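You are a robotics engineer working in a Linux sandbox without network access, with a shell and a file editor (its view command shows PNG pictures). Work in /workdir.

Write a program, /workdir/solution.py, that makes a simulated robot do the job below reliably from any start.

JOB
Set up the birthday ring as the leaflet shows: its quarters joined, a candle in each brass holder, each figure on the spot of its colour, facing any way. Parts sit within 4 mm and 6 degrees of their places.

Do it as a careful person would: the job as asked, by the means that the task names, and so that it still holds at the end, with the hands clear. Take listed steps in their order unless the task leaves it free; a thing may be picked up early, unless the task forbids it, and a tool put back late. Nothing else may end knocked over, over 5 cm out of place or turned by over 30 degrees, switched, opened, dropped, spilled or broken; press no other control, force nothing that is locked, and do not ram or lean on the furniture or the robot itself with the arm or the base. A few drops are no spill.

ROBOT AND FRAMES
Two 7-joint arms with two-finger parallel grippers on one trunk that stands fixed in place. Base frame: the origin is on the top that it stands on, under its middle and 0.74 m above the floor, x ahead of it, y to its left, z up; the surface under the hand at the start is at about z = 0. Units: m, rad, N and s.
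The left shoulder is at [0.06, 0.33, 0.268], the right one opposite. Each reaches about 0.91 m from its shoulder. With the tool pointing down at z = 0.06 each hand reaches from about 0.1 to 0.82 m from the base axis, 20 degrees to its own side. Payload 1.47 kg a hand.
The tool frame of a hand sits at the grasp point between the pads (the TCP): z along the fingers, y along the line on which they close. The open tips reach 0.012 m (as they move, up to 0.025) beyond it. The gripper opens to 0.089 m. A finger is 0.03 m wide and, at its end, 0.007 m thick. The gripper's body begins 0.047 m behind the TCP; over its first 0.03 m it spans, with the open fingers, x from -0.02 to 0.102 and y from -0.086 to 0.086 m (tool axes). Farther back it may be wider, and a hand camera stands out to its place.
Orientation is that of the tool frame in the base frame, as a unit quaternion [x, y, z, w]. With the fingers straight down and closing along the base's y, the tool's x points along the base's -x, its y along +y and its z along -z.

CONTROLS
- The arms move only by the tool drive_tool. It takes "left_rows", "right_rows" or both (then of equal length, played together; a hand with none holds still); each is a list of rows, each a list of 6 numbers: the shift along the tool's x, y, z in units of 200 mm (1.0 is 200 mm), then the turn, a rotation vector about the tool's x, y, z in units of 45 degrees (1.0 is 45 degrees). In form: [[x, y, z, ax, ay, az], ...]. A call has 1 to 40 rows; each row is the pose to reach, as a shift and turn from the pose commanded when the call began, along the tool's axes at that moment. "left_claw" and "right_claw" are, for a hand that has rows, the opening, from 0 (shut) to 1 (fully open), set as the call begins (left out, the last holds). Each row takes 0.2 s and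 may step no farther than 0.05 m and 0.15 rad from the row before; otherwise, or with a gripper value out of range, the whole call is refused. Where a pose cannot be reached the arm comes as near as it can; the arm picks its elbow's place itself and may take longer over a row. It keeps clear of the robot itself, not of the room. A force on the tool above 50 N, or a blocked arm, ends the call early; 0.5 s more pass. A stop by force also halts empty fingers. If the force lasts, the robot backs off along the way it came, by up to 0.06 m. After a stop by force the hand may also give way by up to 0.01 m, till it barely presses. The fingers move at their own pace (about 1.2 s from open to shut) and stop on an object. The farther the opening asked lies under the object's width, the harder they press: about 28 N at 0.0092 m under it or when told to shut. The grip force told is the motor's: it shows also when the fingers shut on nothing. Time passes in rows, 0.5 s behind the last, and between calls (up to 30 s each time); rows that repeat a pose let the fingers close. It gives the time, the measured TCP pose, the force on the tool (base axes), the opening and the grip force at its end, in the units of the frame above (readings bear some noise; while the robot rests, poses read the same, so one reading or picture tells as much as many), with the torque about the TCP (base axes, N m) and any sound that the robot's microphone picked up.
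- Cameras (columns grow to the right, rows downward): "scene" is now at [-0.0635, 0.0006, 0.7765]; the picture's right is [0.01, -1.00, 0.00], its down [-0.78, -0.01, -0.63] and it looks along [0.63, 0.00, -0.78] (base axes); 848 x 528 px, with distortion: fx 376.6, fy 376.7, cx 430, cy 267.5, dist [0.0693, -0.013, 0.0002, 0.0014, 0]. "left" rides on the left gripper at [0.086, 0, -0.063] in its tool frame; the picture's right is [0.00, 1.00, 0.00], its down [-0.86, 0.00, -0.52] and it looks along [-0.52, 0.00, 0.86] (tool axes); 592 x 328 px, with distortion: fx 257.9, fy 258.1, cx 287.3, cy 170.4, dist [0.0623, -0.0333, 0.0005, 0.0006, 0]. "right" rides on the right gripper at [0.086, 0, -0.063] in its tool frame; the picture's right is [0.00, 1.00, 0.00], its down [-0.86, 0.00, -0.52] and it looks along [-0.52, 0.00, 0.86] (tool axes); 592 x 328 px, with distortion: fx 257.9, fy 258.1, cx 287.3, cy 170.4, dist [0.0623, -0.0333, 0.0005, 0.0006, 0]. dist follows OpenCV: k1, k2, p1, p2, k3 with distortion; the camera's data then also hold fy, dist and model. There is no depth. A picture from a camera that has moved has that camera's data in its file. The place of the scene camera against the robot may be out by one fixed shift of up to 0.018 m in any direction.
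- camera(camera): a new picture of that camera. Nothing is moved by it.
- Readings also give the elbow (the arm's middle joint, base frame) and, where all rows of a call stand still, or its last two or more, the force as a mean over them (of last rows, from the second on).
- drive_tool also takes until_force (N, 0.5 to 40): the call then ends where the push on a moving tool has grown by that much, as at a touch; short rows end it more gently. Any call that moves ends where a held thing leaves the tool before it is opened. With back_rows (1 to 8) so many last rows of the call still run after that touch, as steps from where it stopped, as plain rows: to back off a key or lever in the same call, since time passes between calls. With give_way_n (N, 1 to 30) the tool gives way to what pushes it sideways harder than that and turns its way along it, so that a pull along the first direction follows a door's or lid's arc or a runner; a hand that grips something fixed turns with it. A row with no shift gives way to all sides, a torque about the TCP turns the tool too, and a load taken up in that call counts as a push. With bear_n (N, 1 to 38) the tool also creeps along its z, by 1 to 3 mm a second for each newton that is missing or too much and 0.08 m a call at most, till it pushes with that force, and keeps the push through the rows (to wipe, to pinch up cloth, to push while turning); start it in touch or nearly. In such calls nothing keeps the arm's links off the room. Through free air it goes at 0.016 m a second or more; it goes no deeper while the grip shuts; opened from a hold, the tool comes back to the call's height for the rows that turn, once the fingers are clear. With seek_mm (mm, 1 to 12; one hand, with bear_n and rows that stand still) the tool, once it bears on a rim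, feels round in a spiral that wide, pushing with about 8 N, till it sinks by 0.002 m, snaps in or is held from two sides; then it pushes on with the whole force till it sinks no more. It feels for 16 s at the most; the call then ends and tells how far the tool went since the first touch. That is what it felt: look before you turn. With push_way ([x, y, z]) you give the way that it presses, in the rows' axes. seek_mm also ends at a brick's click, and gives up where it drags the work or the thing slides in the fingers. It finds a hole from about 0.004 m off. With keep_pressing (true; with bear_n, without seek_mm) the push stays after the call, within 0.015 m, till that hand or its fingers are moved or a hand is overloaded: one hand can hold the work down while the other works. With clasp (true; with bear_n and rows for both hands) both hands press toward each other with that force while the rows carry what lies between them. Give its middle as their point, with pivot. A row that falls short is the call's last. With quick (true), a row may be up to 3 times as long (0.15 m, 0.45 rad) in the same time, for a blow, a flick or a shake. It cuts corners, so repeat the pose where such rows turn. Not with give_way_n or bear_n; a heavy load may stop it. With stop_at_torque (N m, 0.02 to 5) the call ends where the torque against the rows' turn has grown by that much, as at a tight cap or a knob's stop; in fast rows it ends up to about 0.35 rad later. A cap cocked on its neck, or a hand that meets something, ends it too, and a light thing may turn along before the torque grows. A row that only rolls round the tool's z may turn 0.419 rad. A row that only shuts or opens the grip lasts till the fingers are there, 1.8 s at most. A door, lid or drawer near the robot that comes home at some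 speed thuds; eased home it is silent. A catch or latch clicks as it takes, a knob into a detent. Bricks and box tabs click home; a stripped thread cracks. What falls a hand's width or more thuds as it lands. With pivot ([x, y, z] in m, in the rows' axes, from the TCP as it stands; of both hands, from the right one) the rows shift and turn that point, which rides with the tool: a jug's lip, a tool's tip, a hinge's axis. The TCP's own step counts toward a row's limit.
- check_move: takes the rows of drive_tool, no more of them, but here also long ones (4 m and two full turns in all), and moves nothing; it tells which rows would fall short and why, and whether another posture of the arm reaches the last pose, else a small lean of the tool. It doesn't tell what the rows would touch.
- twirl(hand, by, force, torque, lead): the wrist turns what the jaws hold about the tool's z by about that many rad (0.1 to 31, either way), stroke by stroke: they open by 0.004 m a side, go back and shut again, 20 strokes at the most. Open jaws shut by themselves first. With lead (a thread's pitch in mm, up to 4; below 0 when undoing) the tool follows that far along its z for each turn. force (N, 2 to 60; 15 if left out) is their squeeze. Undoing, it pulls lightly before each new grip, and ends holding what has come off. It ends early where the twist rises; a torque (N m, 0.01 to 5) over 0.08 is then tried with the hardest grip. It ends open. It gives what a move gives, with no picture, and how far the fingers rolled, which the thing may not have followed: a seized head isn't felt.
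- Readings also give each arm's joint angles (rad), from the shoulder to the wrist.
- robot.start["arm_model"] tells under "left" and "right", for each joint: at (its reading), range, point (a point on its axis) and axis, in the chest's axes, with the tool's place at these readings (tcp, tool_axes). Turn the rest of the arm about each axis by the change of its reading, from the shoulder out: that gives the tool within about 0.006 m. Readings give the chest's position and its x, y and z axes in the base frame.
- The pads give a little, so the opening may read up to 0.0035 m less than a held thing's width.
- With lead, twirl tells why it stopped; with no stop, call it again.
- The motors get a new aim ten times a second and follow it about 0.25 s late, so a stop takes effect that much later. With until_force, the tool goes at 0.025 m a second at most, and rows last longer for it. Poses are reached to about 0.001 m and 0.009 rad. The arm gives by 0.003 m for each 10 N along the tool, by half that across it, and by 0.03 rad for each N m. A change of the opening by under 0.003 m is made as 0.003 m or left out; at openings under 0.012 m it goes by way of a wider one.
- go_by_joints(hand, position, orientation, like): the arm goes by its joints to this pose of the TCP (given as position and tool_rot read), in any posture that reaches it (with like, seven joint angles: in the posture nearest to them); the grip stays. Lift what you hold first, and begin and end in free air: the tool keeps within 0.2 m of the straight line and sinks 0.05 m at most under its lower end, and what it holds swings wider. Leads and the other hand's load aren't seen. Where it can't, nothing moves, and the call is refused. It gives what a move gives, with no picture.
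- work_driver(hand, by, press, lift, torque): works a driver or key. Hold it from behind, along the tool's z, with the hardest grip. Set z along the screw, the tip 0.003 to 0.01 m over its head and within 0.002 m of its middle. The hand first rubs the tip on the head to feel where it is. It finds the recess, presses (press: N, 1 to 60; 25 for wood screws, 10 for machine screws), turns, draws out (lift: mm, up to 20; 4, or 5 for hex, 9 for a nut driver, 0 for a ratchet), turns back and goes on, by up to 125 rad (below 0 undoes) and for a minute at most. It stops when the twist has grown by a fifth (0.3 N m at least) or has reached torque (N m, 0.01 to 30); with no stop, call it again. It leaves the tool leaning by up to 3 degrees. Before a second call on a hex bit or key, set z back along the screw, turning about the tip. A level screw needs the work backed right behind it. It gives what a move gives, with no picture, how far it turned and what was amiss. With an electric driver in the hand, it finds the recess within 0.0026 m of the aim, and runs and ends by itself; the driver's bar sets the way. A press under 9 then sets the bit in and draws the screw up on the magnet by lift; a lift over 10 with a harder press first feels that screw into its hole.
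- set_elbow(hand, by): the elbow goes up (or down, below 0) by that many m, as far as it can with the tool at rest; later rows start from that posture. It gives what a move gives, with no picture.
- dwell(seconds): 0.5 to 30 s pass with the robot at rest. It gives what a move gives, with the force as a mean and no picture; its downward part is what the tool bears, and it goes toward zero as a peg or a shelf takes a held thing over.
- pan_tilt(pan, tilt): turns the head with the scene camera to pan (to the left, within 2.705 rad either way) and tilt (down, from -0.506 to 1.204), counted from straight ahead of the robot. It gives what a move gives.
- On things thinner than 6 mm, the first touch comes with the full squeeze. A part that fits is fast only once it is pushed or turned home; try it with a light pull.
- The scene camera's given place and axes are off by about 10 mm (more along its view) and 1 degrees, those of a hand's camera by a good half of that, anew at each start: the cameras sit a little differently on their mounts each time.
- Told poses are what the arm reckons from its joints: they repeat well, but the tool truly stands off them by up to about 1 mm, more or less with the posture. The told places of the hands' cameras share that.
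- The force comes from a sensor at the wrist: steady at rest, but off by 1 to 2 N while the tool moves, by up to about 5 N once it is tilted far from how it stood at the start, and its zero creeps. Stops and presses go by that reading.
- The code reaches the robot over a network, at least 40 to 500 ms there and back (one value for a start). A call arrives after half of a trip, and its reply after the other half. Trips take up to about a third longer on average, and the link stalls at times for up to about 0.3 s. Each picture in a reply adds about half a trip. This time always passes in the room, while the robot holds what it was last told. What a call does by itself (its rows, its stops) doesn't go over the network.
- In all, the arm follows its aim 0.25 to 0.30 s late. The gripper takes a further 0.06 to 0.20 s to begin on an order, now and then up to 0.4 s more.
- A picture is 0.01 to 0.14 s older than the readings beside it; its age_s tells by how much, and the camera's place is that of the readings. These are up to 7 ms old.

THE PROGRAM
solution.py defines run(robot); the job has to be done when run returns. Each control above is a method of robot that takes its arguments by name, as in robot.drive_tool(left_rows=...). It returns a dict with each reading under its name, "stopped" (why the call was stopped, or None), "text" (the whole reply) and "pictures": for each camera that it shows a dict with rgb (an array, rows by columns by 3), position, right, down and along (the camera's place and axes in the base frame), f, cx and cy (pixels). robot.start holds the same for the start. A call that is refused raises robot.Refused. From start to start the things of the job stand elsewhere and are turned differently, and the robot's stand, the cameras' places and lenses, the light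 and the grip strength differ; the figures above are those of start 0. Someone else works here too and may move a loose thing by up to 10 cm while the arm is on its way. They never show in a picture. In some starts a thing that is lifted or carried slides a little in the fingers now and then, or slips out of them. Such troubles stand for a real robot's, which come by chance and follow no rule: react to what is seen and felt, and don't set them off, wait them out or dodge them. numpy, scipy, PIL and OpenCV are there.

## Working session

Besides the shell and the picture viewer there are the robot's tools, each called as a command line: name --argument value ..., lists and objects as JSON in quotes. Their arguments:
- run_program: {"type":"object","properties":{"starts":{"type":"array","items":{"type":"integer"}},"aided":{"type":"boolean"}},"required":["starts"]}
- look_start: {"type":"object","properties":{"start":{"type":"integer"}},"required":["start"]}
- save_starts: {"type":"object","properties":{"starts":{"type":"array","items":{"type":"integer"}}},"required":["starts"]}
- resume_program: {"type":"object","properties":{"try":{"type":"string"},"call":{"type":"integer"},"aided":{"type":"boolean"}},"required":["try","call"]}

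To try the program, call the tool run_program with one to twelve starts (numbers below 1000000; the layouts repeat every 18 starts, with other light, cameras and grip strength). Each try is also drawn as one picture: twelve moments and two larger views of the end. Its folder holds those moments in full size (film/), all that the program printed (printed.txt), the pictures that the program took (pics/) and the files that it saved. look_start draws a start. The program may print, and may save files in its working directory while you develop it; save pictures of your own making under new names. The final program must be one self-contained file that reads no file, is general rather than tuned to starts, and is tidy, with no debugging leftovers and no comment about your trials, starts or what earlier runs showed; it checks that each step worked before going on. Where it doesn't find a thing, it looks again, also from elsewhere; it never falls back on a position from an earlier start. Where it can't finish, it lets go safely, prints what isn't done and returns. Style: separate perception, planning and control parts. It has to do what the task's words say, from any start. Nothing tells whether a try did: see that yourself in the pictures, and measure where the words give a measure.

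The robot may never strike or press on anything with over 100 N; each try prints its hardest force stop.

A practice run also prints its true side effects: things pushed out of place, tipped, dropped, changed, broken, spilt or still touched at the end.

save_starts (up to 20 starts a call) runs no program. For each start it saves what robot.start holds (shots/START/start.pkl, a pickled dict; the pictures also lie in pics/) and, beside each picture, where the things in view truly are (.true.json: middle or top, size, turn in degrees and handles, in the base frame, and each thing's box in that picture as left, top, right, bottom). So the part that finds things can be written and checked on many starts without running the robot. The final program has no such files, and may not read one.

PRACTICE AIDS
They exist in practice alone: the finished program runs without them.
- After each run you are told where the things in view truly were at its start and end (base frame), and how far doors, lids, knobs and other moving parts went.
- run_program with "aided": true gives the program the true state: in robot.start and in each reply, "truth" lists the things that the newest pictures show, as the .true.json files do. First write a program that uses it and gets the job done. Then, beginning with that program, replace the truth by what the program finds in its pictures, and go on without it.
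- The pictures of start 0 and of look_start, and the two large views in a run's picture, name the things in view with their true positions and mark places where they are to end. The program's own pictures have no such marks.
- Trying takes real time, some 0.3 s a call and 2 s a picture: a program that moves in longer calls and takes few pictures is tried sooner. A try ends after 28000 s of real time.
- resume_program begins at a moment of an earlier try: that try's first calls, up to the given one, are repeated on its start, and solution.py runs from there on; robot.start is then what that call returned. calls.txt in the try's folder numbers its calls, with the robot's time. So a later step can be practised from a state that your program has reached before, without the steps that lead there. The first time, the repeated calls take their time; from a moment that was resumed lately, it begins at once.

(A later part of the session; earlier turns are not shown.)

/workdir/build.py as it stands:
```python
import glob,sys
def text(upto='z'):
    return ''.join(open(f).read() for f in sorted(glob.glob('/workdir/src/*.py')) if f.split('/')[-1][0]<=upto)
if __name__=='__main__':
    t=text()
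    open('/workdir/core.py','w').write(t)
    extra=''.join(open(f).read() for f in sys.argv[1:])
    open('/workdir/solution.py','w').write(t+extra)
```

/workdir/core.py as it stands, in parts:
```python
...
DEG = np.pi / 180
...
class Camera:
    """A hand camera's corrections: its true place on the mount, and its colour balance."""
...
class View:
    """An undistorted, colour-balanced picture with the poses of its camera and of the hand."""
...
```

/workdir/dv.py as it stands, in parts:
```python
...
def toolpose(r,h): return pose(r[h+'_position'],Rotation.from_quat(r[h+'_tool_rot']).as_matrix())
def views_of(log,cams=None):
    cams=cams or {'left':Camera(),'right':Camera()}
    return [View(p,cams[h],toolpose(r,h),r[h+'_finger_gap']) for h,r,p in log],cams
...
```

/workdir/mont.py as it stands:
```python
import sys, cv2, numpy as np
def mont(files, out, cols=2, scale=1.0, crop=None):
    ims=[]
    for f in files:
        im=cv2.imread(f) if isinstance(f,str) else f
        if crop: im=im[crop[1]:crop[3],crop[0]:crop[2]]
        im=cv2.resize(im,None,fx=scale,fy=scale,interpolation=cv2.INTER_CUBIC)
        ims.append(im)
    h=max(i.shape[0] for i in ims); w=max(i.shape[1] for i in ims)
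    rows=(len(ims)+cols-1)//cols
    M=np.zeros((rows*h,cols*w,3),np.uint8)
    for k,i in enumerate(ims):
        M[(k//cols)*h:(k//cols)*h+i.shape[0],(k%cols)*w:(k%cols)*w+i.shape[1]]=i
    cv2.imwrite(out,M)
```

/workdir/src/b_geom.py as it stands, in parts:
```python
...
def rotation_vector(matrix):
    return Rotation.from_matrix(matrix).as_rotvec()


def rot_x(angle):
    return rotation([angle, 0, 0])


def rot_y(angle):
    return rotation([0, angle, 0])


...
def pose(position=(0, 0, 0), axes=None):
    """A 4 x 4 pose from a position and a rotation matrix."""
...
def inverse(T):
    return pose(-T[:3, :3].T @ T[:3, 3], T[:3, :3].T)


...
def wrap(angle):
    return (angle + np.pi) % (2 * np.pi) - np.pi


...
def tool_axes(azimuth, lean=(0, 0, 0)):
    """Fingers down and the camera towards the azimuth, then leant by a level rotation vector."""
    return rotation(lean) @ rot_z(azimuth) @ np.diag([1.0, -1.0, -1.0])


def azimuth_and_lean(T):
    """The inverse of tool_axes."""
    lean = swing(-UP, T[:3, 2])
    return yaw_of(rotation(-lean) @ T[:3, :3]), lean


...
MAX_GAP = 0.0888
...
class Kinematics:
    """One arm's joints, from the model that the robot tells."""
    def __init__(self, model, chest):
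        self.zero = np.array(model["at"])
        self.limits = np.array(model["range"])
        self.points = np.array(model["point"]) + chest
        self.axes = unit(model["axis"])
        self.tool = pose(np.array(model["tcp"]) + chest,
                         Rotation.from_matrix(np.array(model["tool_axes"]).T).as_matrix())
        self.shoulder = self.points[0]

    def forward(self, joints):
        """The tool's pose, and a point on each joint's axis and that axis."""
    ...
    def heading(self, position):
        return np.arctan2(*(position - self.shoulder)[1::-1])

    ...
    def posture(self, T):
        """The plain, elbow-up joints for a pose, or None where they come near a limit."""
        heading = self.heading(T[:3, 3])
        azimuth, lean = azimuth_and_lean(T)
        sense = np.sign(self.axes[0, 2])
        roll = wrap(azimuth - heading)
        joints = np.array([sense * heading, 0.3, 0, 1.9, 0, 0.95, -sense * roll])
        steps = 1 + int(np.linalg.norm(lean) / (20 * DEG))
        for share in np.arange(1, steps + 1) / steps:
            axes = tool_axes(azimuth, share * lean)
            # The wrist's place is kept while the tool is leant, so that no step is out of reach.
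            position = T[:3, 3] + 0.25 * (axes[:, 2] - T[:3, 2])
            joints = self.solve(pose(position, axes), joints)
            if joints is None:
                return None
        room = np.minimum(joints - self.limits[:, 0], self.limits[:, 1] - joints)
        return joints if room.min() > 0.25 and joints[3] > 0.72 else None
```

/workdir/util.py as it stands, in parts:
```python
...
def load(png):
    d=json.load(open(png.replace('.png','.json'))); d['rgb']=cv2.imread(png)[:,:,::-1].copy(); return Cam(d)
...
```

View /workdir/v/a.png

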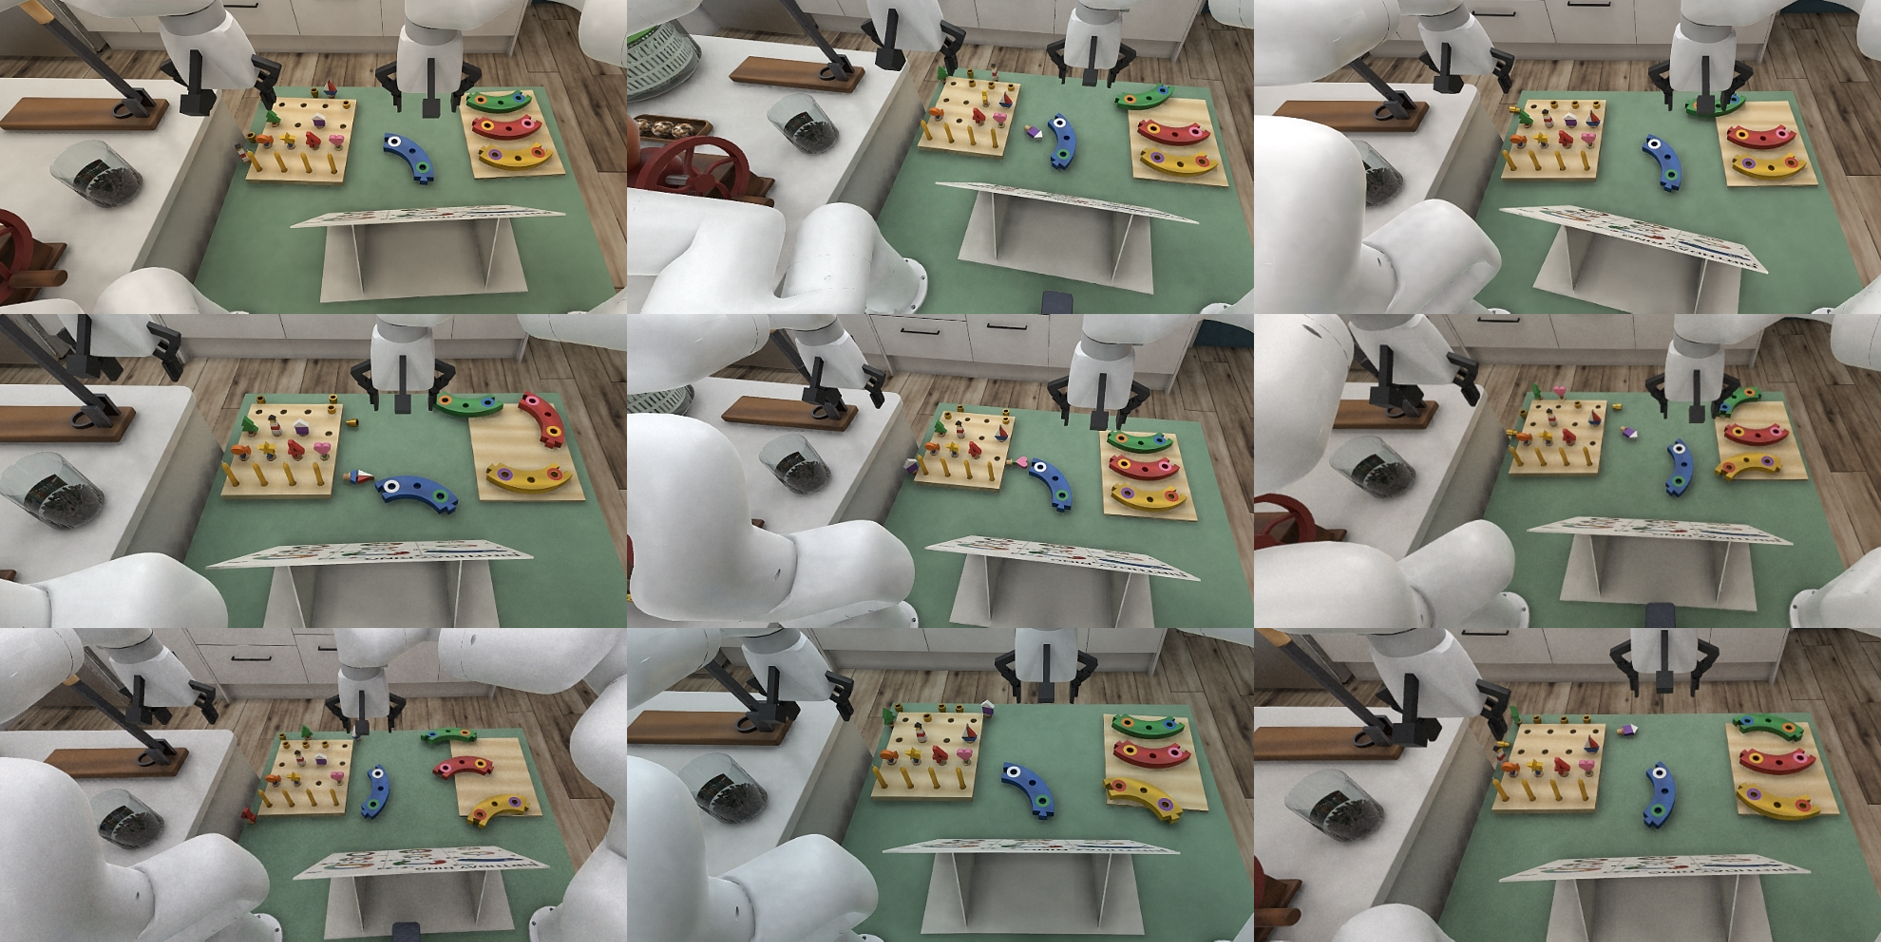

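```bash
cd /workdir; sed -n '1,12p;60,100p' runs/006_start0/printed.txt | cut -c1-210; python -c "
import pickle
L=pickle.load(open('runs/006_start0/log.pkl','rb'))
print(L[33][1]['text'])
print(L[33][2].keys())
"
```

```text
left [0.42 0.28 0.32] [0.4198, 0.2801, 0.3195] [0.541, -0.415, -0.326, 2.159, -0.133, 1.384, -1.478] [0.0061, 0.3821, 0.5561] 0.0888 [0.0, -0.2, 0.2] None
left [0.45 0.3  0.28] [0.4499, 0.3003, 0.2803] [0.239, -0.295, -0.145, 2.189, -0.042, 1.246, 0.112] [0.0281, 0.3461, 0.5639] 0.0888 [0.0, -0.2, 0.1] None
right [ 0.45 -0.05  0.25] [0.4506, -0.0504, 0.2497] [0.562, 0.026, 0.059, 1.948, -0.002, 1.175, -0.944] [0.1091, -0.295, 0.5602] 0.0888 [0.0, 0.2, 0.2] None
right [0.49 0.   0.16] [0.4897, 0.0004, 0.16] [0.665, 0.305, -0.01, 1.85, 0.003, 0.988, 0.649] [0.1691, -0.2449, 0.5321] 0.0888 [0.2, -0.4, 0.1] None
right [0.53 0.   0.09] [0.5307, 0.0002, 0.09] [0.627, 0.504, -0.017, 1.768, 0.01, 0.869, 0.607] [0.2131, -0.2211, 0.499] 0.0888 [-0.2, 0.2, 0.2] None
right [0.49 0.03 0.1 ] [0.4899, 0.03, 0.1005] [0.473, 0.457, 0.253, 1.829, -0.147, 0.873, -0.777] [0.2098, -0.2391, 0.5082] 0.0888 [0.5, -0.3, -0.4] None
right [0.47 0.02 0.13] [0.47, 0.0202, 0.1306] [0.265, 0.374, 0.487, 1.899, -0.213, 0.92, -1.943] [0.1981, -0.2671, 0.5241] 0.0888 [0.6, 0.0, 0.1] None
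right [0.49 0.   0.17] [0.49, -0.0002, 0.1706] [0.096, 0.188, 0.468, 2.1, 0.463, 0.691, -1.351] [0.1578, -0.2971, 0.5469] 0.0888 [0.1, 0.1, 0.6] None
right [0.49 0.   0.13] [0.4903, 0.0002, 0.1301] [0.834, 0.195, -0.131, 2.232, -0.806, 0.429, 1.41] [0.1381, -0.255, 0.5451] 0.0888 [0.0, -0.1, -0.3] None
right [ 0.49 -0.03  0.11] [0.4897, -0.0295, 0.1102] [0.705, 0.325, -0.103, 1.984, 0.049, 0.836, 1.974] [0.1721, -0.242, 0.5291] 0.0888 [0.0, 0.1, 0.0] None
right [ 0.49 -0.03  0.15] [0.4896, -0.0294, 0.1502] [0.473, 0.124, 0.089, 2.222, 0.391, 0.553, 0.6] [0.137, -0.286, 0.5522] 0.0888 [-0.1, -0.2, 0.0] None
right [ 0.58 -0.27  0.16] [0.5799, -0.2709, 0.16] [0.253, 0.072, -0.133, 2.295, -0.08, 0.431, 0.19] [0.132, -0.3182, 0.557] 0.0888 [-0.2, -0.3, 0.2] None
left [0.657 0.177 0.068] [0.6563, 0.1766, 0.0689] [0.127, 0.672, 0.157, 1.571, -0.127, 0.908, -1.272] [0.28, 0.2937, 0.4652] 0.0209 [0.4, -0.6, 0.2] None
left [0.657 0.177 0.046] [0.6563, 0.1768, 0.0479] [0.129, 0.707, 0.154, 1.574, -0.133, 0.871, -1.269] [0.2869, 0.2932, 0.457] 0.0209 [0.3, -0.4, 0.6] stopped in row 1 (left hand): the force on the tool changed 
left [0.656 0.177 0.048] [0.6562, 0.1768, 0.0478] [0.129, 0.707, 0.154, 1.574, -0.133, 0.871, -1.269] [0.2869, 0.2932, 0.457] 0.0367 [0.2, -0.4, 0.5] None
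left [0.657 0.177 0.17 ] [0.656, 0.1774, 0.1693] [0.108, 0.546, 0.185, 1.473, -0.099, 1.127, -1.3] [0.2539, 0.2989, 0.492] 0.0367 [0.4, -0.6, 0.2] None
left [0.585 0.242 0.17 ] [0.5853, 0.2429, 0.1697] [-0.002, 0.264, 0.178, 1.887, -0.049, 0.991, -1.41] [0.186, 0.3211, 0.5371] 0.0307 [0.2, -0.6, 0.3] None
left [0.585 0.242 0.06 ] [0.5858, 0.242, 0.06] [0.01, 0.442, 0.162, 1.977, -0.096, 0.73, -1.379] [0.2321, 0.3201, 0.5109] 0.0307 [-0.1, -0.3, 0.4] None
left [0.585 0.242 0.06 ] [0.5849, 0.2431, 0.0599] [0.009, 0.44, 0.162, 1.983, -0.096, 0.728, -1.381] [0.2309, 0.32, 0.511] 0.0115 [0.1, -0.3, 0.3] None
left [0.585 0.242 0.17 ] [0.5846, 0.2427, 0.17] [-0.009, 0.265, 0.188, 1.883, -0.052, 1.0, -1.407] [0.1869, 0.3208, 0.537] 0.0115 [0.1, -0.6, -0.2] None
right [ 0.62  -0.14   0.105] [0.6197, -0.1408, 0.1052] [0.387, 0.613, -0.408, 1.772, 1.248, 1.223, 0.878] [0.26, -0.2711, 0.4798] 0.0888 [-0.6, 0.0, -0.3] None
left [0.62 0.02 0.17] [0.6197, 0.0211, 0.1708] [0.473, 0.639, 0.044, 1.311, -0.028, 1.194, 0.483] [0.252, 0.2289, 0.4719] 0.0115 [0.0, -0.3, 0.1] None
left [0.62  0.02  0.058] [0.6198, 0.0208, 0.0591] [0.473, 0.763, 0.042, 1.433, -0.033, 0.946, 0.485] [0.273, 0.2189, 0.4441] 0.0115 [0.1, -0.5, 0.7] None
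left [0.62  0.02  0.051] [0.6201, 0.0204, 0.0541] [0.473, 0.775, 0.042, 1.429, -0.035, 0.939, 0.485] [0.275, 0.218, 0.4412] 0.0115 [-0.2, -0.7, 0.7] stopped in row 1 (left hand): the force on the tool changed b
left [0.62  0.02  0.054] [0.6201, 0.0204, 0.054] [0.473, 0.775, 0.042, 1.429, -0.035, 0.939, 0.485] [0.275, 0.218, 0.4412] 0.0307 [0.1, -0.4, 0.4] None
left [0.62 0.02 0.16] [0.6189, 0.0202, 0.1588] [0.473, 0.648, 0.047, 1.332, -0.03, 1.166, 0.485] [0.2529, 0.2279, 0.4701] 0.0307 [-0.2, -0.5, -0.3] None
left [0.6  0.16 0.17] [0.5992, 0.1593, 0.1684] [0.3, 0.372, 0.007, 1.73, -0.002, 1.042, 0.271] [0.208, 0.2841, 0.522] 0.0307 [0.0, -0.3, 0.2] None
right [ 0.62  -0.02   0.105] [0.6195, -0.0207, 0.1051] [0.522, 0.649, -0.304, 1.702, 1.316, 1.052, 1.005] [0.256, -0.2351, 0.4711] 0.0888 [-0.5, 0.0, -0.1] None
right [ 0.62  -0.14   0.105] [0.6193, -0.14, 0.1054] [0.379, 0.609, -0.398, 1.773, 1.244, 1.218, 0.88] [0.26, -0.2719, 0.481] 0.0888 [-1.0, 0.3, -0.3] None
left [0.62 0.02 0.17] [0.619, 0.0199, 0.1696] [0.468, 0.639, 0.056, 1.312, -0.035, 1.19, 0.49] [0.252, 0.2299, 0.472] 0.0307 [0.0, -0.6, 0.5] None
left [0.62  0.02  0.054] [0.6199, 0.02, 0.0543] [0.468, 0.773, 0.051, 1.433, -0.042, 0.937, 0.494] [0.2751, 0.2191, 0.4411] 0.0307 [0.2, -0.2, 0.6] None
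left [0.62  0.02  0.054] [0.6194, 0.02, 0.0539] [0.468, 0.773, 0.051, 1.435, -0.042, 0.937, 0.494] [0.2751, 0.2191, 0.4411] 0.0115 [-0.2, -0.4, 0.1] None
left [0.62 0.02 0.17] [0.6191, 0.0201, 0.1692] [0.466, 0.641, 0.058, 1.311, -0.035, 1.194, 0.49] [0.253, 0.23, 0.472] 0.0115 [-0.2, -0.1, 0.0] None
left [0.585 0.242 0.17 ] [0.5843, 0.2423, 0.1695] [-0.033, 0.264, 0.216, 1.888, -0.063, 0.993, -1.396] [0.186, 0.323, 0.5369] 0.0115 [0.0, 0.0, 0.2] None
left [0.585 0.242 0.08 ] [0.584, 0.2421, 0.0791] [-0.021, 0.403, 0.199, 1.977, -0.106, 0.77, -1.365] [0.222, 0.3228, 0.5169] 0.0115 [-0.2, -0.3, 0.2] None
left [0.585 0.242 0.058] [0.5852, 0.2429, 0.0693] [-0.021, 0.424, 0.195, 1.977, -0.113, 0.75, -1.361] [0.2281, 0.323, 0.514] 0.0115 [-0.2, 0.0, 0.4] stopped in row 1 (left hand): the force on the tool changed b
left [0.585 0.243 0.069] [0.5842, 0.2418, 0.0698] [-0.019, 0.421, 0.197, 1.981, -0.113, 0.749, -1.36] [0.227, 0.3229, 0.5142] 0.0307 [0.1, -0.3, 0.5] None
left [0.585 0.242 0.17 ] [0.5836, 0.2409, 0.1704] [-0.037, 0.264, 0.222, 1.887, -0.065, 0.997, -1.389] [0.186, 0.3231, 0.5379] 0.0307 [-0.1, -0.4, 0.2] None
left [0.509 0.182 0.17 ] [0.5074, 0.1813, 0.17] [0.037, 0.073, 0.288, 2.133, -0.024, 0.935, -1.264] [0.1309, 0.312, 0.557] 0.0307 [-0.1, -0.3, 0.3] None
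left [0.509 0.182 0.06 ] [0.5085, 0.1815, 0.0594] [0.058, 0.286, 0.262, 2.227, -0.119, 0.641, -1.199] [0.1902, 0.3089, 0.535] 0.0307 [0.1, -0.4, 0.3] None
left [0.509 0.182 0.06 ] [0.5084, 0.1812, 0.0608] [0.063, 0.284, 0.26, 2.225, -0.129, 0.648, -1.189] [0.1898, 0.3079, 0.5349] 0.0115 [0.1, -0.6, 0.5] None
left [0.509 0.182 0.17 ] [0.5073, 0.1808, 0.1707] [0.04, 0.075, 0.288, 2.128, -0.035, 0.944, -1.255] [0.132, 0.312, 0.5559] 0.0115 [0.2, -0.1, 0.2] None
right [ 0.62  -0.14   0.105] [0.6195, -0.141, 0.1052] [0.379, 0.611, -0.398, 1.772, 1.244, 1.218, 0.88] [0.2601, -0.2721, 0.4802] 0.0888 [-1.0, 0.2, -0.1] None
left [0.62 0.02 0.17] [0.6192, 0.0191, 0.1699] [0.419, 0.641, 0.129, 1.316, -0.086, 1.189, 0.518] [0.2551, 0.2361, 0.472] 0.0115 [-0.2, 0.2, 0.1] None
left [0.62  0.02  0.058] [0.6194, 0.0197, 0.0582] [0.421, 0.768, 0.117, 1.435, -0.101, 0.944, 0.527] [0.2768, 0.2259, 0.443] 0.0115 [-0.1, -0.2, -0.2] None
left [0.62  0.02  0.051] [0.6194, 0.0195, 0.0549] [0.421, 0.773, 0.117, 1.433, -0.101, 0.939, 0.527] [0.2781, 0.2261, 0.441] 0.0115 [0.2, -0.6, 0.3] stopped in row 1 (left hand): the force on the tool changed b
left [0.619 0.02  0.055] [0.6194, 0.0195, 0.0548] [0.421, 0.773, 0.117, 1.433, -0.101, 0.939, 0.527] [0.2781, 0.2261, 0.441] 0.0307 [0.0, -0.5, 0.0] None
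left [0.62 0.02 0.16] [0.6197, 0.0192, 0.1596] [0.419, 0.653, 0.126, 1.326, -0.084, 1.169, 0.515] [0.2581, 0.2349, 0.469] 0.0307 [0.1, -0.4, -0.5] None
left [0.6  0.16 0.17] [0.5994, 0.159, 0.1703] [0.229, 0.368, 0.091, 1.731, -0.038, 1.04, 0.293] [0.2089, 0.29, 0.522] 0.0307 [0.1, -0.4, 0.2] None
right [ 0.62  -0.02   0.105] [0.6199, -0.0206, 0.105] [0.515, 0.649, -0.293, 1.698, 1.311, 1.049, 1.009] [0.257, -0.2359, 0.4712] 0.0888 [-1.1, 0.3, 0.0] None
right [ 0.62  -0.14   0.105] [0.6206, -0.14, 0.1057] [0.368, 0.609, -0.382, 1.768, 1.237, 1.213, 0.883] [0.2609, -0.2741, 0.48] 0.0888 [-1.2, 0.4, -0.1] None
left [0.62 0.02 0.17] [0.6199, 0.0194, 0.1701] [0.419, 0.644, 0.127, 1.309, -0.086, 1.192, 0.517] [0.2559, 0.2348, 0.4709] 0.0307 [0.3, -0.7, 0.5] None
left [0.62  0.02  0.054] [0.62, 0.0199, 0.0538] [0.421, 0.777, 0.113, 1.431, -0.101, 0.937, 0.525] [0.279, 0.2249, 0.4411] 0.0307 [-0.1, -0.4, 0.4] None
time_s: 188.1
left_position: [0.5846, 0.2427, 0.17]
left_tool_rot: [-0.694, 0.72, -0.001, -0.003]
left_ft_force: [0.1, -0.6, -0.2]
left_moment: [0.09, 0.02, 0.0]
left_finger_gap: 0.0115
left_grip_force: 27.8
left_joint angles: [-0.009, 0.265, 0.188, 1.883, -0.052, 1.0, -1.407]
left_elbow: [0.1869, 0.3208, 0.537]
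right_position: [0.6197, -0.1408, 0.1052]
right_tool_rot: [-0.64, 0.641, 0.299, 0.298]
right_ft_force: [-0.4, 0.3, -0.1]
right_moment: [-0.01, -0.02, -0.05]
right_finger_gap: 0.0888
right_grip_force: 0.1
right_joint angles: [0.387, 0.613, -0.408, 1.772, 1.25, 1.223, 0.878]
right_elbow: [0.26, -0.2711, 0.4798]
left joints allow a turn about the tool's z of: [1.745, -4.538]
chest position: [0.0001, -0.0001, 0.2679]
chest axes: [[1.0, 0.0, 0.0], [0.0, 1.0, 0.0], [0.0, 0.0, 1.0]]
head pan, tilt: [0.007, 0.895]
dict_keys(['position', 'right', 'down', 'along', 'f', 'cx', 'cy', 'fy', 'dist', 'model', 'age_s', 'rgb'])
```

```bash
cd /workdir; python -c "
from dv import *
L=pickle.load(open('runs/006_start0/log.pkl','rb'))
print({k:v for k,v in L[33][2].items() if k!='rgb'})
V,c=views_of(L)
for v in V[11:19]+V[31:45:2]:
    M=inverse(v.tool)@v.told; print(M[:3,3]*1000, rotation_vector(M[:3,:3])/DEG)
d=pickle.load(open('shots/0/start.pkl','rb'))
K=Kinematics(d['arm_model']['left'],np.array(d['chest position']))
t=time.time();print(K.posture(pose((.55,.24,.13),tool_axes(90*DEG))),time.time()-t)
print(K.posture(pose((.657,.177,.048),tool_axes(-90*DEG))),K.posture(pose((.72,.0,.048),tool_axes(-90*DEG))))
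K=Kinematics(d['arm_model']['right'],np.array(d['chest position']))
T=toolpose(L[34][1],'right'); t=time.time();q=K.posture(T);print(q,L[34][1]['right_joint angles'],time.time()-t); print(K.forward(q)[1], L[34][1]['right_elbow'])
"
```

```text
{'position': array([0.5827, 0.1572, 0.233 ]), 'right': array([-0.9992,  0.0389,  0.0007]), 'down': array([0.0338, 0.8582, 0.5123]), 'along': array([ 0.0194,  0.5119, -0.8588]), 'f': 257.9, 'cx': 287.3, 'cy': 170.4, 'fy': 258.1, 'dist': array([ 0.0623, -0.0333,  0.0005,  0.0006,  0.    ]), 'model': 'radial', 'age_s': 0.105}
[ 86.9513  -0.8742 -61.9483] [-24.4772 -24.2447  87.7245]
[ 86.8743  -0.7739 -62.2739] [-24.377  -24.3659  87.7073]
[ 85.9     -1.3757 -62.0964] [-24.4563 -24.2647  87.6454]
[ 84.7779  -0.012  -62.1   ] [-24.3779 -24.449   87.5069]
[ 85.5285  -0.9751 -62.3539] [-24.4586 -24.324   87.8647]
[ 86.7838  -0.664  -61.6531] [-24.5546 -24.3251  87.6623]
[ 86.4849   0.3248 -61.933 ] [-24.3893 -24.2824  87.6503]
[ 87.7339  -1.0291 -62.2254] [-24.5083 -24.2968  87.4715]
[ 85.9218  -0.8164 -62.4   ] [-24.3972 -24.4083  87.6176]
[ 85.8703  -1.0735 -62.514 ] [-24.2943 -24.5257  87.666 ]
[ 85.5482  -1.51   -62.085 ] [-24.3953 -24.4119  87.5602]
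[ 85.3321  -0.8789 -62.1   ] [-24.3678 -24.3843  87.6039]
[ 85.8273  -0.9235 -61.8981] [-24.3324 -24.4496  87.6876]
[ 85.5051  -1.6924 -62.4207] [-24.4129 -24.2943  87.6096]
[ 85.937   -1.3755 -63.565 ] [-24.2496 -24.3481  87.6083]
[ 0.1813  0.2119 -0.      2.0757  0.0001  0.8539  1.7522] 0.0012621879577636719
[ 0.2508  0.7015 -0.      1.5748  0.      0.8651 -1.3199] None
[0.2123 0.6258 0.0923 1.7169 1.119  0.8893 1.0639] [0.522, 0.649, -0.304, 1.702, 1.316, 1.052, 1.005] 0.001958131790161133
[[ 0.0601 -0.3301  0.2679]
 [ 0.0601 -0.3301  0.2679]
 [ 0.2279 -0.2939  0.5054]
 [ 0.2683 -0.2803  0.4747]
 [ 0.5531 -0.1859  0.2923]
 [ 0.5531 -0.1859  0.2923]
 [ 0.6194 -0.1355  0.2015]] [0.256, -0.2351, 0.4711]
```

```bash
cd /workdir; python -c "
from dv import *
L=pickle.load(open('runs/006_start0/log.pkl','rb'))
V,c=views_of(L)
for h in ('left','right'):
  Ms=[inverse(v.tool)@v.told for v,l in zip(V,L) if l[0]==h]
  M=pose(np.mean([m[:3,3] for m in Ms],0),Rotation.from_matrix([m[:3,:3] for m in Ms]).mean().as_matrix()); print(h,M, np.std([m[:3,3] for m in Ms],0)*1000)
  for i,(v,l) in enumerate(zip(V,L)):
    if l[0]==h:
      T=v.told@inverse(M); print(i,T[:3,3]*1000,v.tool[:3,3]*1000, azimuth_and_lean(T)[1][:2]/DEG, round(azimuth_and_lean(T)[0]/DEG,2))
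"
```

```text
left [[-0.001  -0.8562 -0.5166  0.0861]
 [ 1.     -0.0011 -0.0001 -0.0009]
 [-0.0005 -0.5166  0.8562 -0.0622]
 [ 0.      0.      0.      1.    ]] [0.721  0.4785 0.408 ]
11 [491.1323  49.057  249.3274] [490.3  49.2 249.6] [-0.1498  0.2003] -0.15
12 [530.7407  -0.558   89.7741] [530.   -0.5  89.7] [-0.0115  0.0998] -0.17
13 [490.4078 -29.7778  99.3868] [490.1 -30.   99.5] [-0.024  -0.0578] -89.97
14 [470.9137   0.5906 129.9025] [469.9  -0.8 129.9] [-0.0654 -0.0805] -159.97
15 [489.7158   0.6382 169.6959] [489.5  -0.  169.8] [-25.164    0.2967] -90.22
16 [490.3832  -0.9006 129.8234] [489.7  -0.5 129.9] [ -0.0263 -29.9424] -0.03
17 [491.5641  29.6624 129.5718] [490.2  29.5 129.9] [-0.0281  0.0261] 80.04
18 [491.3165  30.1466 149.8846] [489.8  29.8 149.7] [-19.0284  -6.5982] 20.18
19 [500.4055 299.6547 170.0488] [500.4 300.  170.3] [24.9958 -0.1553] -90.13
20 [600.2752 299.4269 249.8894] [600.6 299.5 250. ] [15.0287 -0.0246] -90.17
21 [420.1907 299.6827 279.3365] [419.7 299.5 279.6] [15.1138 -0.0625] -90.16
22 [660.4    329.2609 139.8569] [659.6 330.3 139.8] [7.7353 6.6433] -50.13
31 [656.3202 177.3638 169.8709] [656.4 177.1 169.6] [ 0.0307 -0.025 ] -91.93
33 [585.0389 243.006  170.3887] [584.6 242.7 170. ] [-0.2894  0.0222] -92.17
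35 [507.866  181.4208 170.6672] [507.3 180.8 170.7] [ 0.3596 -0.049 ] -91.87
37 [510.7892 244.7158 170.4214] [510.8 243.9 170.5] [-0.0025 -0.0322] -92.23
39 [514.0045 306.3271 169.7375] [513.8 306.  170. ] [0.0118 0.0912] -92.33
41 [516.4685 368.6874 171.302 ] [515.8 368.1 171.1] [ 0.0513 -0.0312] -91.89
43 [589.9211 366.679  171.4378] [589.4 366.6 170.2] [ 0.1421 -0.0046] -92.07
45 [434.604  185.694  169.3132] [434.3 185.3 170.1] [ 0.2569 -0.0594] -92.29
right [[-0.0016 -0.8559 -0.5172  0.0862]
 [ 1.     -0.001  -0.0015  0.0006]
 [ 0.0008 -0.5172  0.8559 -0.0625]
 [ 0.      0.      0.      1.    ]] [0.611  0.6861 0.2625]
0 [488.9303   0.7042 159.9612] [489.7   0.4 160. ] [-0.1994  0.0967] -0.19
1 [529.2409   0.8106  89.8074] [530.7   0.2  90. ] [-0.1356 -0.0063] -0.08
2 [488.8315  30.3098 100.3499] [489.9  30.  100.5] [-0.0216 -0.0996] 89.97
3 [469.2328  19.7567 130.0846] [470.   20.2 130.6] [0.1275 0.0477] 160.06
4 [488.7869  -0.2041 169.9572] [490.   -0.2 170.6] [25.1123  0.059 ] 89.87
5 [488.7517   0.8091 129.8251] [490.3   0.2 130.1] [ -0.1563 -29.8417] -0.13
6 [489.942  -29.8154 109.805 ] [489.7 -29.5 110.2] [0.0939 0.1884] -80.06
7 [489.0801 -29.0392 150.4236] [489.6 -29.4 150.2] [18.6674 -6.7174] -20.15
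8 [ 578.7249 -269.6478  159.7651] [ 579.9 -270.9  160. ] [ -0.2723 -19.9502] -0.12
9 [ 499.3514 -269.3776   99.946 ] [ 500.3 -270.2  100.2] [ -0.3892 -10.0425] -0.17
10 [ 579.9318 -269.9623  119.9692] [ 580.2 -269.8  120.1] [-0.2999 -0.063 ] -90.09
23 [ 549.3639 -140.4024  250.1327] [ 550.4 -140.4  250.6] [58.9145 -0.0467] -90.08
24 [ 549.4197 -140.4736  249.8638] [ 549.8 -140.2  250. ] [58.8744 -0.0559] -90.12
25 [ 549.4197 -140.4736  249.8638] [ 549.8 -140.3  250. ] [58.8744 -0.0559] -90.12
26 [ 549.4197 -140.4736  249.8638] [ 549.8 -140.3  250. ] [58.8744 -0.0559] -90.12
27 [ 549.4197 -140.4778  249.8736] [ 549.8 -140.3  250. ] [58.8801 -0.056 ] -90.12
28 [ 549.4197 -140.4736  249.8638] [ 549.8 -140.2  250. ] [58.8744 -0.0559] -90.12
29 [ 549.4197 -140.5778  249.8736] [ 549.8 -140.4  250.1] [58.8801 -0.056 ] -90.12
30 [ 549.4197 -140.4736  249.8638] [ 549.8 -140.3  250. ] [58.8744 -0.0559] -90.12
32 [619.5257 -21.2415 104.7117] [619.8 -20.7 104.9] [49.9818  0.021 ] -90.07
34 [619.0309 -21.3416 104.7117] [619.5 -20.7 105.1] [49.9818  0.0185] -90.07
36 [619.4041 -20.9439 104.8219] [619.9 -20.6 105. ] [49.9875  0.0382] -90.05
38 [619.9014 -20.3446 105.1219] [620.  -20.  105.2] [49.9874 -0.0185] -90.11
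40 [620.4913 -20.4496 104.6421] [620.9 -20.3 104.7] [49.9988  0.0034] -90.1
42 [620.0009 -20.7433 105.3165] [620.3 -20.2 105.6] [49.9846  0.0065] -90.11
44 [619.6371 -20.0359 104.8889] [620.2 -20.3 105.3] [49.9691  0.0179] -90.07
46 [619.2034 -21.0446 105.3217] [619.6 -20.6 105.8] [49.9874 -0.0002] -90.11
```

```bash
cd /workdir; df -h . | tail -1; ls runs/006_start0/pics | head -8; du -sh runs/006_start0/*; head -c 900 runs/006_start0/calls.txt; cat runs/006_start0/pics/$(ls runs/006_start0/pics | sed -n 7p) | head -c 600
```

```text
/dev/vda        252G  1.6G   80G   2% /
000_left.json
000_left.png
000_right.json
000_right.png
000_scene.json
000_scene.png
007_right.json
007_right.png
8.0K	runs/006_start0/calls.txt
3.3M	runs/006_start0/film
1.6M	runs/006_start0/film.png
27M	runs/006_start0/log.pkl
14M	runs/006_start0/pics
40K	runs/006_start0/printed.txt
8.0K	runs/006_start0/solution.py
1 3.1 s drive_tool
2 7.0 s drive_tool
3 10.8 s drive_tool
4 14.5 s drive_tool
5 14.9 s camera
6 16.5 s drive_tool
7 16.9 s camera
8 20.7 s drive_tool
9 21.0 s camera
10 24.3 s drive_tool
11 24.6 s camera
12 27.9 s drive_tool
13 28.2 s camera
14 32.1 s drive_tool
15 32.4 s camera
16 36.1 s drive_tool
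17 36.4 s camera
18 39.5 s drive_tool
19 39.8 s camera
20 42.8 s drive_tool
21 43.1 s camera
22 45.0 s drive_tool
23 45.3 s camera
24 49.1 s drive_tool
25 49.5 s camera
26 52.1 s drive_tool
27 54.8 s drive_tool
28 55.1 s camera
29 57.4 s drive_tool
30 57.7 s camera
31 61.6 s drive_tool
32 61.9 s camera
33 65.4 s drive_tool
34 65.7 s camera
35 69.0 s drive_tool
36 69.3 s camera
37 73.1 s drive_tool
38 73.5 s camera
39 77.1 s drive_tool
40 77.5 s camera
41 80.5 s drive_tool
42 80.8 s camera
43 84.3 s drive_tool
44 86.4 s drive_tool
45 86.7 s camera
46 88.8 s drive_tool
47 89.1 s camera
48 91.7 {"position": [0.5752, -0.0, 0.2223], "right": [-0.005, -1.0, 0.0027], "down": [-0.855, 0.0056, 0.5186], "along": [-0.5186, 0.0002, -0.855], "f": 257.9, "cx": 287.3, "cy": 170.4, "fy": 258.1, "dist": [0.0623, -0.0333, 0.0005, 0.0006, 0], "model": "radial", "age_s": 0.1}
```

```bash
cd /workdir; cat > src/g_arm.py <<'EOF'


# =============================================================================
# Control: one arm
# =============================================================================

class Arm:
    """Moves one hand to poses in the base frame and takes its pictures."""

    def __init__(self, robot, side):
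        self.robot, self.side, self.reading = robot, side, robot.start
        self.kinematics = Kinematics(robot.start["arm_model"][side], robot.start["chest position"])
        self.camera = Camera()
        self.aim = self.T

    def read(self, name):
        return np.array(self.reading[f"{self.side}_{name}"])

    @property
    def T(self):
        return pose(self.read("position"), Rotation.from_quat(self.read("tool_rot")).as_matrix())

    @property
    def gap(self):
        return float(self.read("finger_gap"))

    def drive(self, poses, gap=None, **options):
        """Plays poses as rows; returns why the call was stopped, or None."""
        steps = [inverse(self.aim) @ T for T in poses]
        options[f"{self.side}_rows"] = [
            [*(step[:3, 3] / 0.2).tolist(), *(rotation_vector(step[:3, :3]) / (45 * DEG)).tolist()]
            for step in steps]
        if gap is not None:
            options[f"{self.side}_claw"] = float(np.clip(gap / MAX_GAP, 0, 1))
        self.reading = self.robot.drive_tool(**options)
        stopped = self.reading["stopped"]
        self.aim = self.T if stopped else poses[-1]
        return stopped

    def move(self, T, gap=None, **options):
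        poses = self.kinematics.line(self.aim, T, self.read("joint angles"))
        for start in range(0, len(poses), 20):
            stopped = self.drive(poses[start:start + 20], gap, **options)
            if stopped:
                return stopped
        return None

    def look(self):
        picture = self.robot.camera(camera=self.side)["pictures"][self.side]
        return View(picture, self.camera, self.T, self.gap)
EOF
python - <<'EOF'
p='/workdir/src/b_geom.py'; s=open(p).read()
s=s.replace('''        self.shoulder = self.points[0]
''','''        self.shoulder, self.sense = self.points[0], np.sign(self.axes[0, 2])
''')
s=s.replace('''        sense = np.sign(self.axes[0, 2])
        roll = wrap(azimuth - heading)
        joints = np.array([sense * heading, 0.3, 0, 1.9, 0, 0.95, -sense * roll])
''','''        roll = wrap(azimuth - heading)
        joints = np.array([self.sense * heading, 0.3, 0, 1.9, 0, 0.95, -self.sense * roll])
''')
s+='''
    def line(self, start, end, joints=None, step=0.04, turn=0.13):
        """Poses along a straight line; the tool rolls the way that keeps its joint in range."""
        (first, first_lean), (last, last_lean) = azimuth_and_lean(start), azimuth_and_lean(end)
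        first = wrap(first - self.heading(start[:3, 3]))
        last = wrap(last - self.heading(end[:3, 3]))
        if joints is not None:
            first = wrap(first + self.sense * joints[6]) - self.sense * joints[6]
        shift = end[:3, 3] - start[:3, 3]
        angle = (abs(last - first + self.heading(end[:3, 3]) - self.heading(start[:3, 3]))
                 + np.linalg.norm(last_lean - first_lean))
        count = 1 + int(max(np.linalg.norm(shift) / step, angle / turn))
        poses = []
        for share in np.arange(1, count + 1) / count:
            position = start[:3, 3] + share * shift
            azimuth = self.heading(position) + first + share * (last - first)
            poses.append(pose(position, tool_axes(azimuth, first_lean + share * (last_lean - first_lean))))
        return poses
'''
open(p,'w').write(s)
EOF
cat > rec.py <<'EOF'


class Recorder:
    def __init__(s, robot):
        s.robot, s.start, s.Refused, s.log = robot, robot.start, robot.Refused, [('start', {}, robot.start)]
    def __getattr__(s, name):
        def call(**kw):
            try:
                r = getattr(s.robot, name)(**kw)
            except s.Refused as e:
                s.log.append((name, kw, str(e))); raise
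            s.log.append((name, kw, r)); return r
        return call
    def save(s):
        import pickle; pickle.dump(s.log, open('rec.pkl', 'wb'))
EOF
cat > run_survey.py <<'EOF'


def run(robot):
    robot = Recorder(robot)
    try:
        L, R = Arm(robot, 'left'), Arm(robot, 'right')
        def go(a, p, az, lean=(0, 0, 0), pic=True):
            s = a.move(pose(p, tool_axes(az * DEG, lean)))
            if s: print('STOP', a.side, p, s); raise SystemExit
            if pic: return a.look()
        def at(a, target, az, tilt, roll, d):
            Rm = tool_axes(az * DEG) @ rot_y(tilt * DEG) @ rot_x(roll * DEG)
            T = pose(target - Rm[:, 2] * d, Rm)
            if a.kinematics.posture(T) is None: print('skip', a.side, az); return
            s = a.move(T)
            if s: print('STOP', a.side, az, s); raise SystemExit
            a.look()
        q7 = L.read('joint angles')[6]
        go(L, (0.42, 0.27, 0.32), 90 * np.sign(q7), pic=False)
        go(L, (0.46, 0.28, 0.30), 0)
        go(R, (0.50, -0.05, 0.28), 0)
        v = R.look() if False else None
        rec = robot.log[-1][2]['pictures']['right']
        v = View(rec, R.camera, R.T, R.gap)
        rgb = v.rgb; m = (rgb[..., 2] > 1.25 * rgb[..., 1]) & (rgb[..., 2] > 1.6 * rgb[..., 0]) & (rgb[..., 2] > 60)
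        n, lab, st, cen = cv2.connectedComponentsWithStats(m.astype(np.uint8)); k = 1 + st[1:, 4].argmax()
        d = v.T[:3, :3] @ np.r_[(cen[k] - v.centre) / v.focal, 1]
        blue = v.T[:3, 3] + d * (0.015 - v.T[2, 3]) / d[2]; print('blue', blue.round(3))
        for az, tilt, roll, d in [(0, 0, 0, .11), (-60, 20, 0, .14), (-100, 0, 0, .12), (20, 0, 22, .15), (80, -15, 0, .15), (125, 0, 0, .14)]:
            at(R, blue, az, tilt, roll, d)
        go(R, (0.58, -0.10, 0.19), 90); go(R, (0.66, -0.05, 0.19), 0); go(R, (0.68, -0.27, 0.19), 0); go(R, (0.56, -0.33, 0.19), -90)
        go(R, (0.45, -0.33, 0.30), 0)
        for az, tilt, roll, d in [(0, 0, 0, .11), (60, 20, 0, .14), (100, 0, 0, .12), (-20, 0, -22, .15), (-80, -15, 0, .15), (-125, 0, 0, .14)]:
            if az == 0: go(L, (0.48, 0.1, 0.22), 0, pic=False)
            at(L, blue, az, tilt, roll, d)
        go(L, (0.48, 0.17, 0.19), -90); go(L, (0.64, 0.17, 0.19), -90); go(L, (0.68, 0.10, 0.19), 0); go(L, (0.68, 0.30, 0.19), 0)
        go(L, (0.66, 0.35, 0.20), 90); go(L, (0.50, 0.35, 0.20), 90); go(L, (0.50, 0.28, 0.19), 150)
        print(L.read('joint angles'), R.read('joint angles'))
    except SystemExit:
        pass
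    finally:
        robot.save()
EOF
python build.py rec.py run_survey.py
```

```text
(no output)
```

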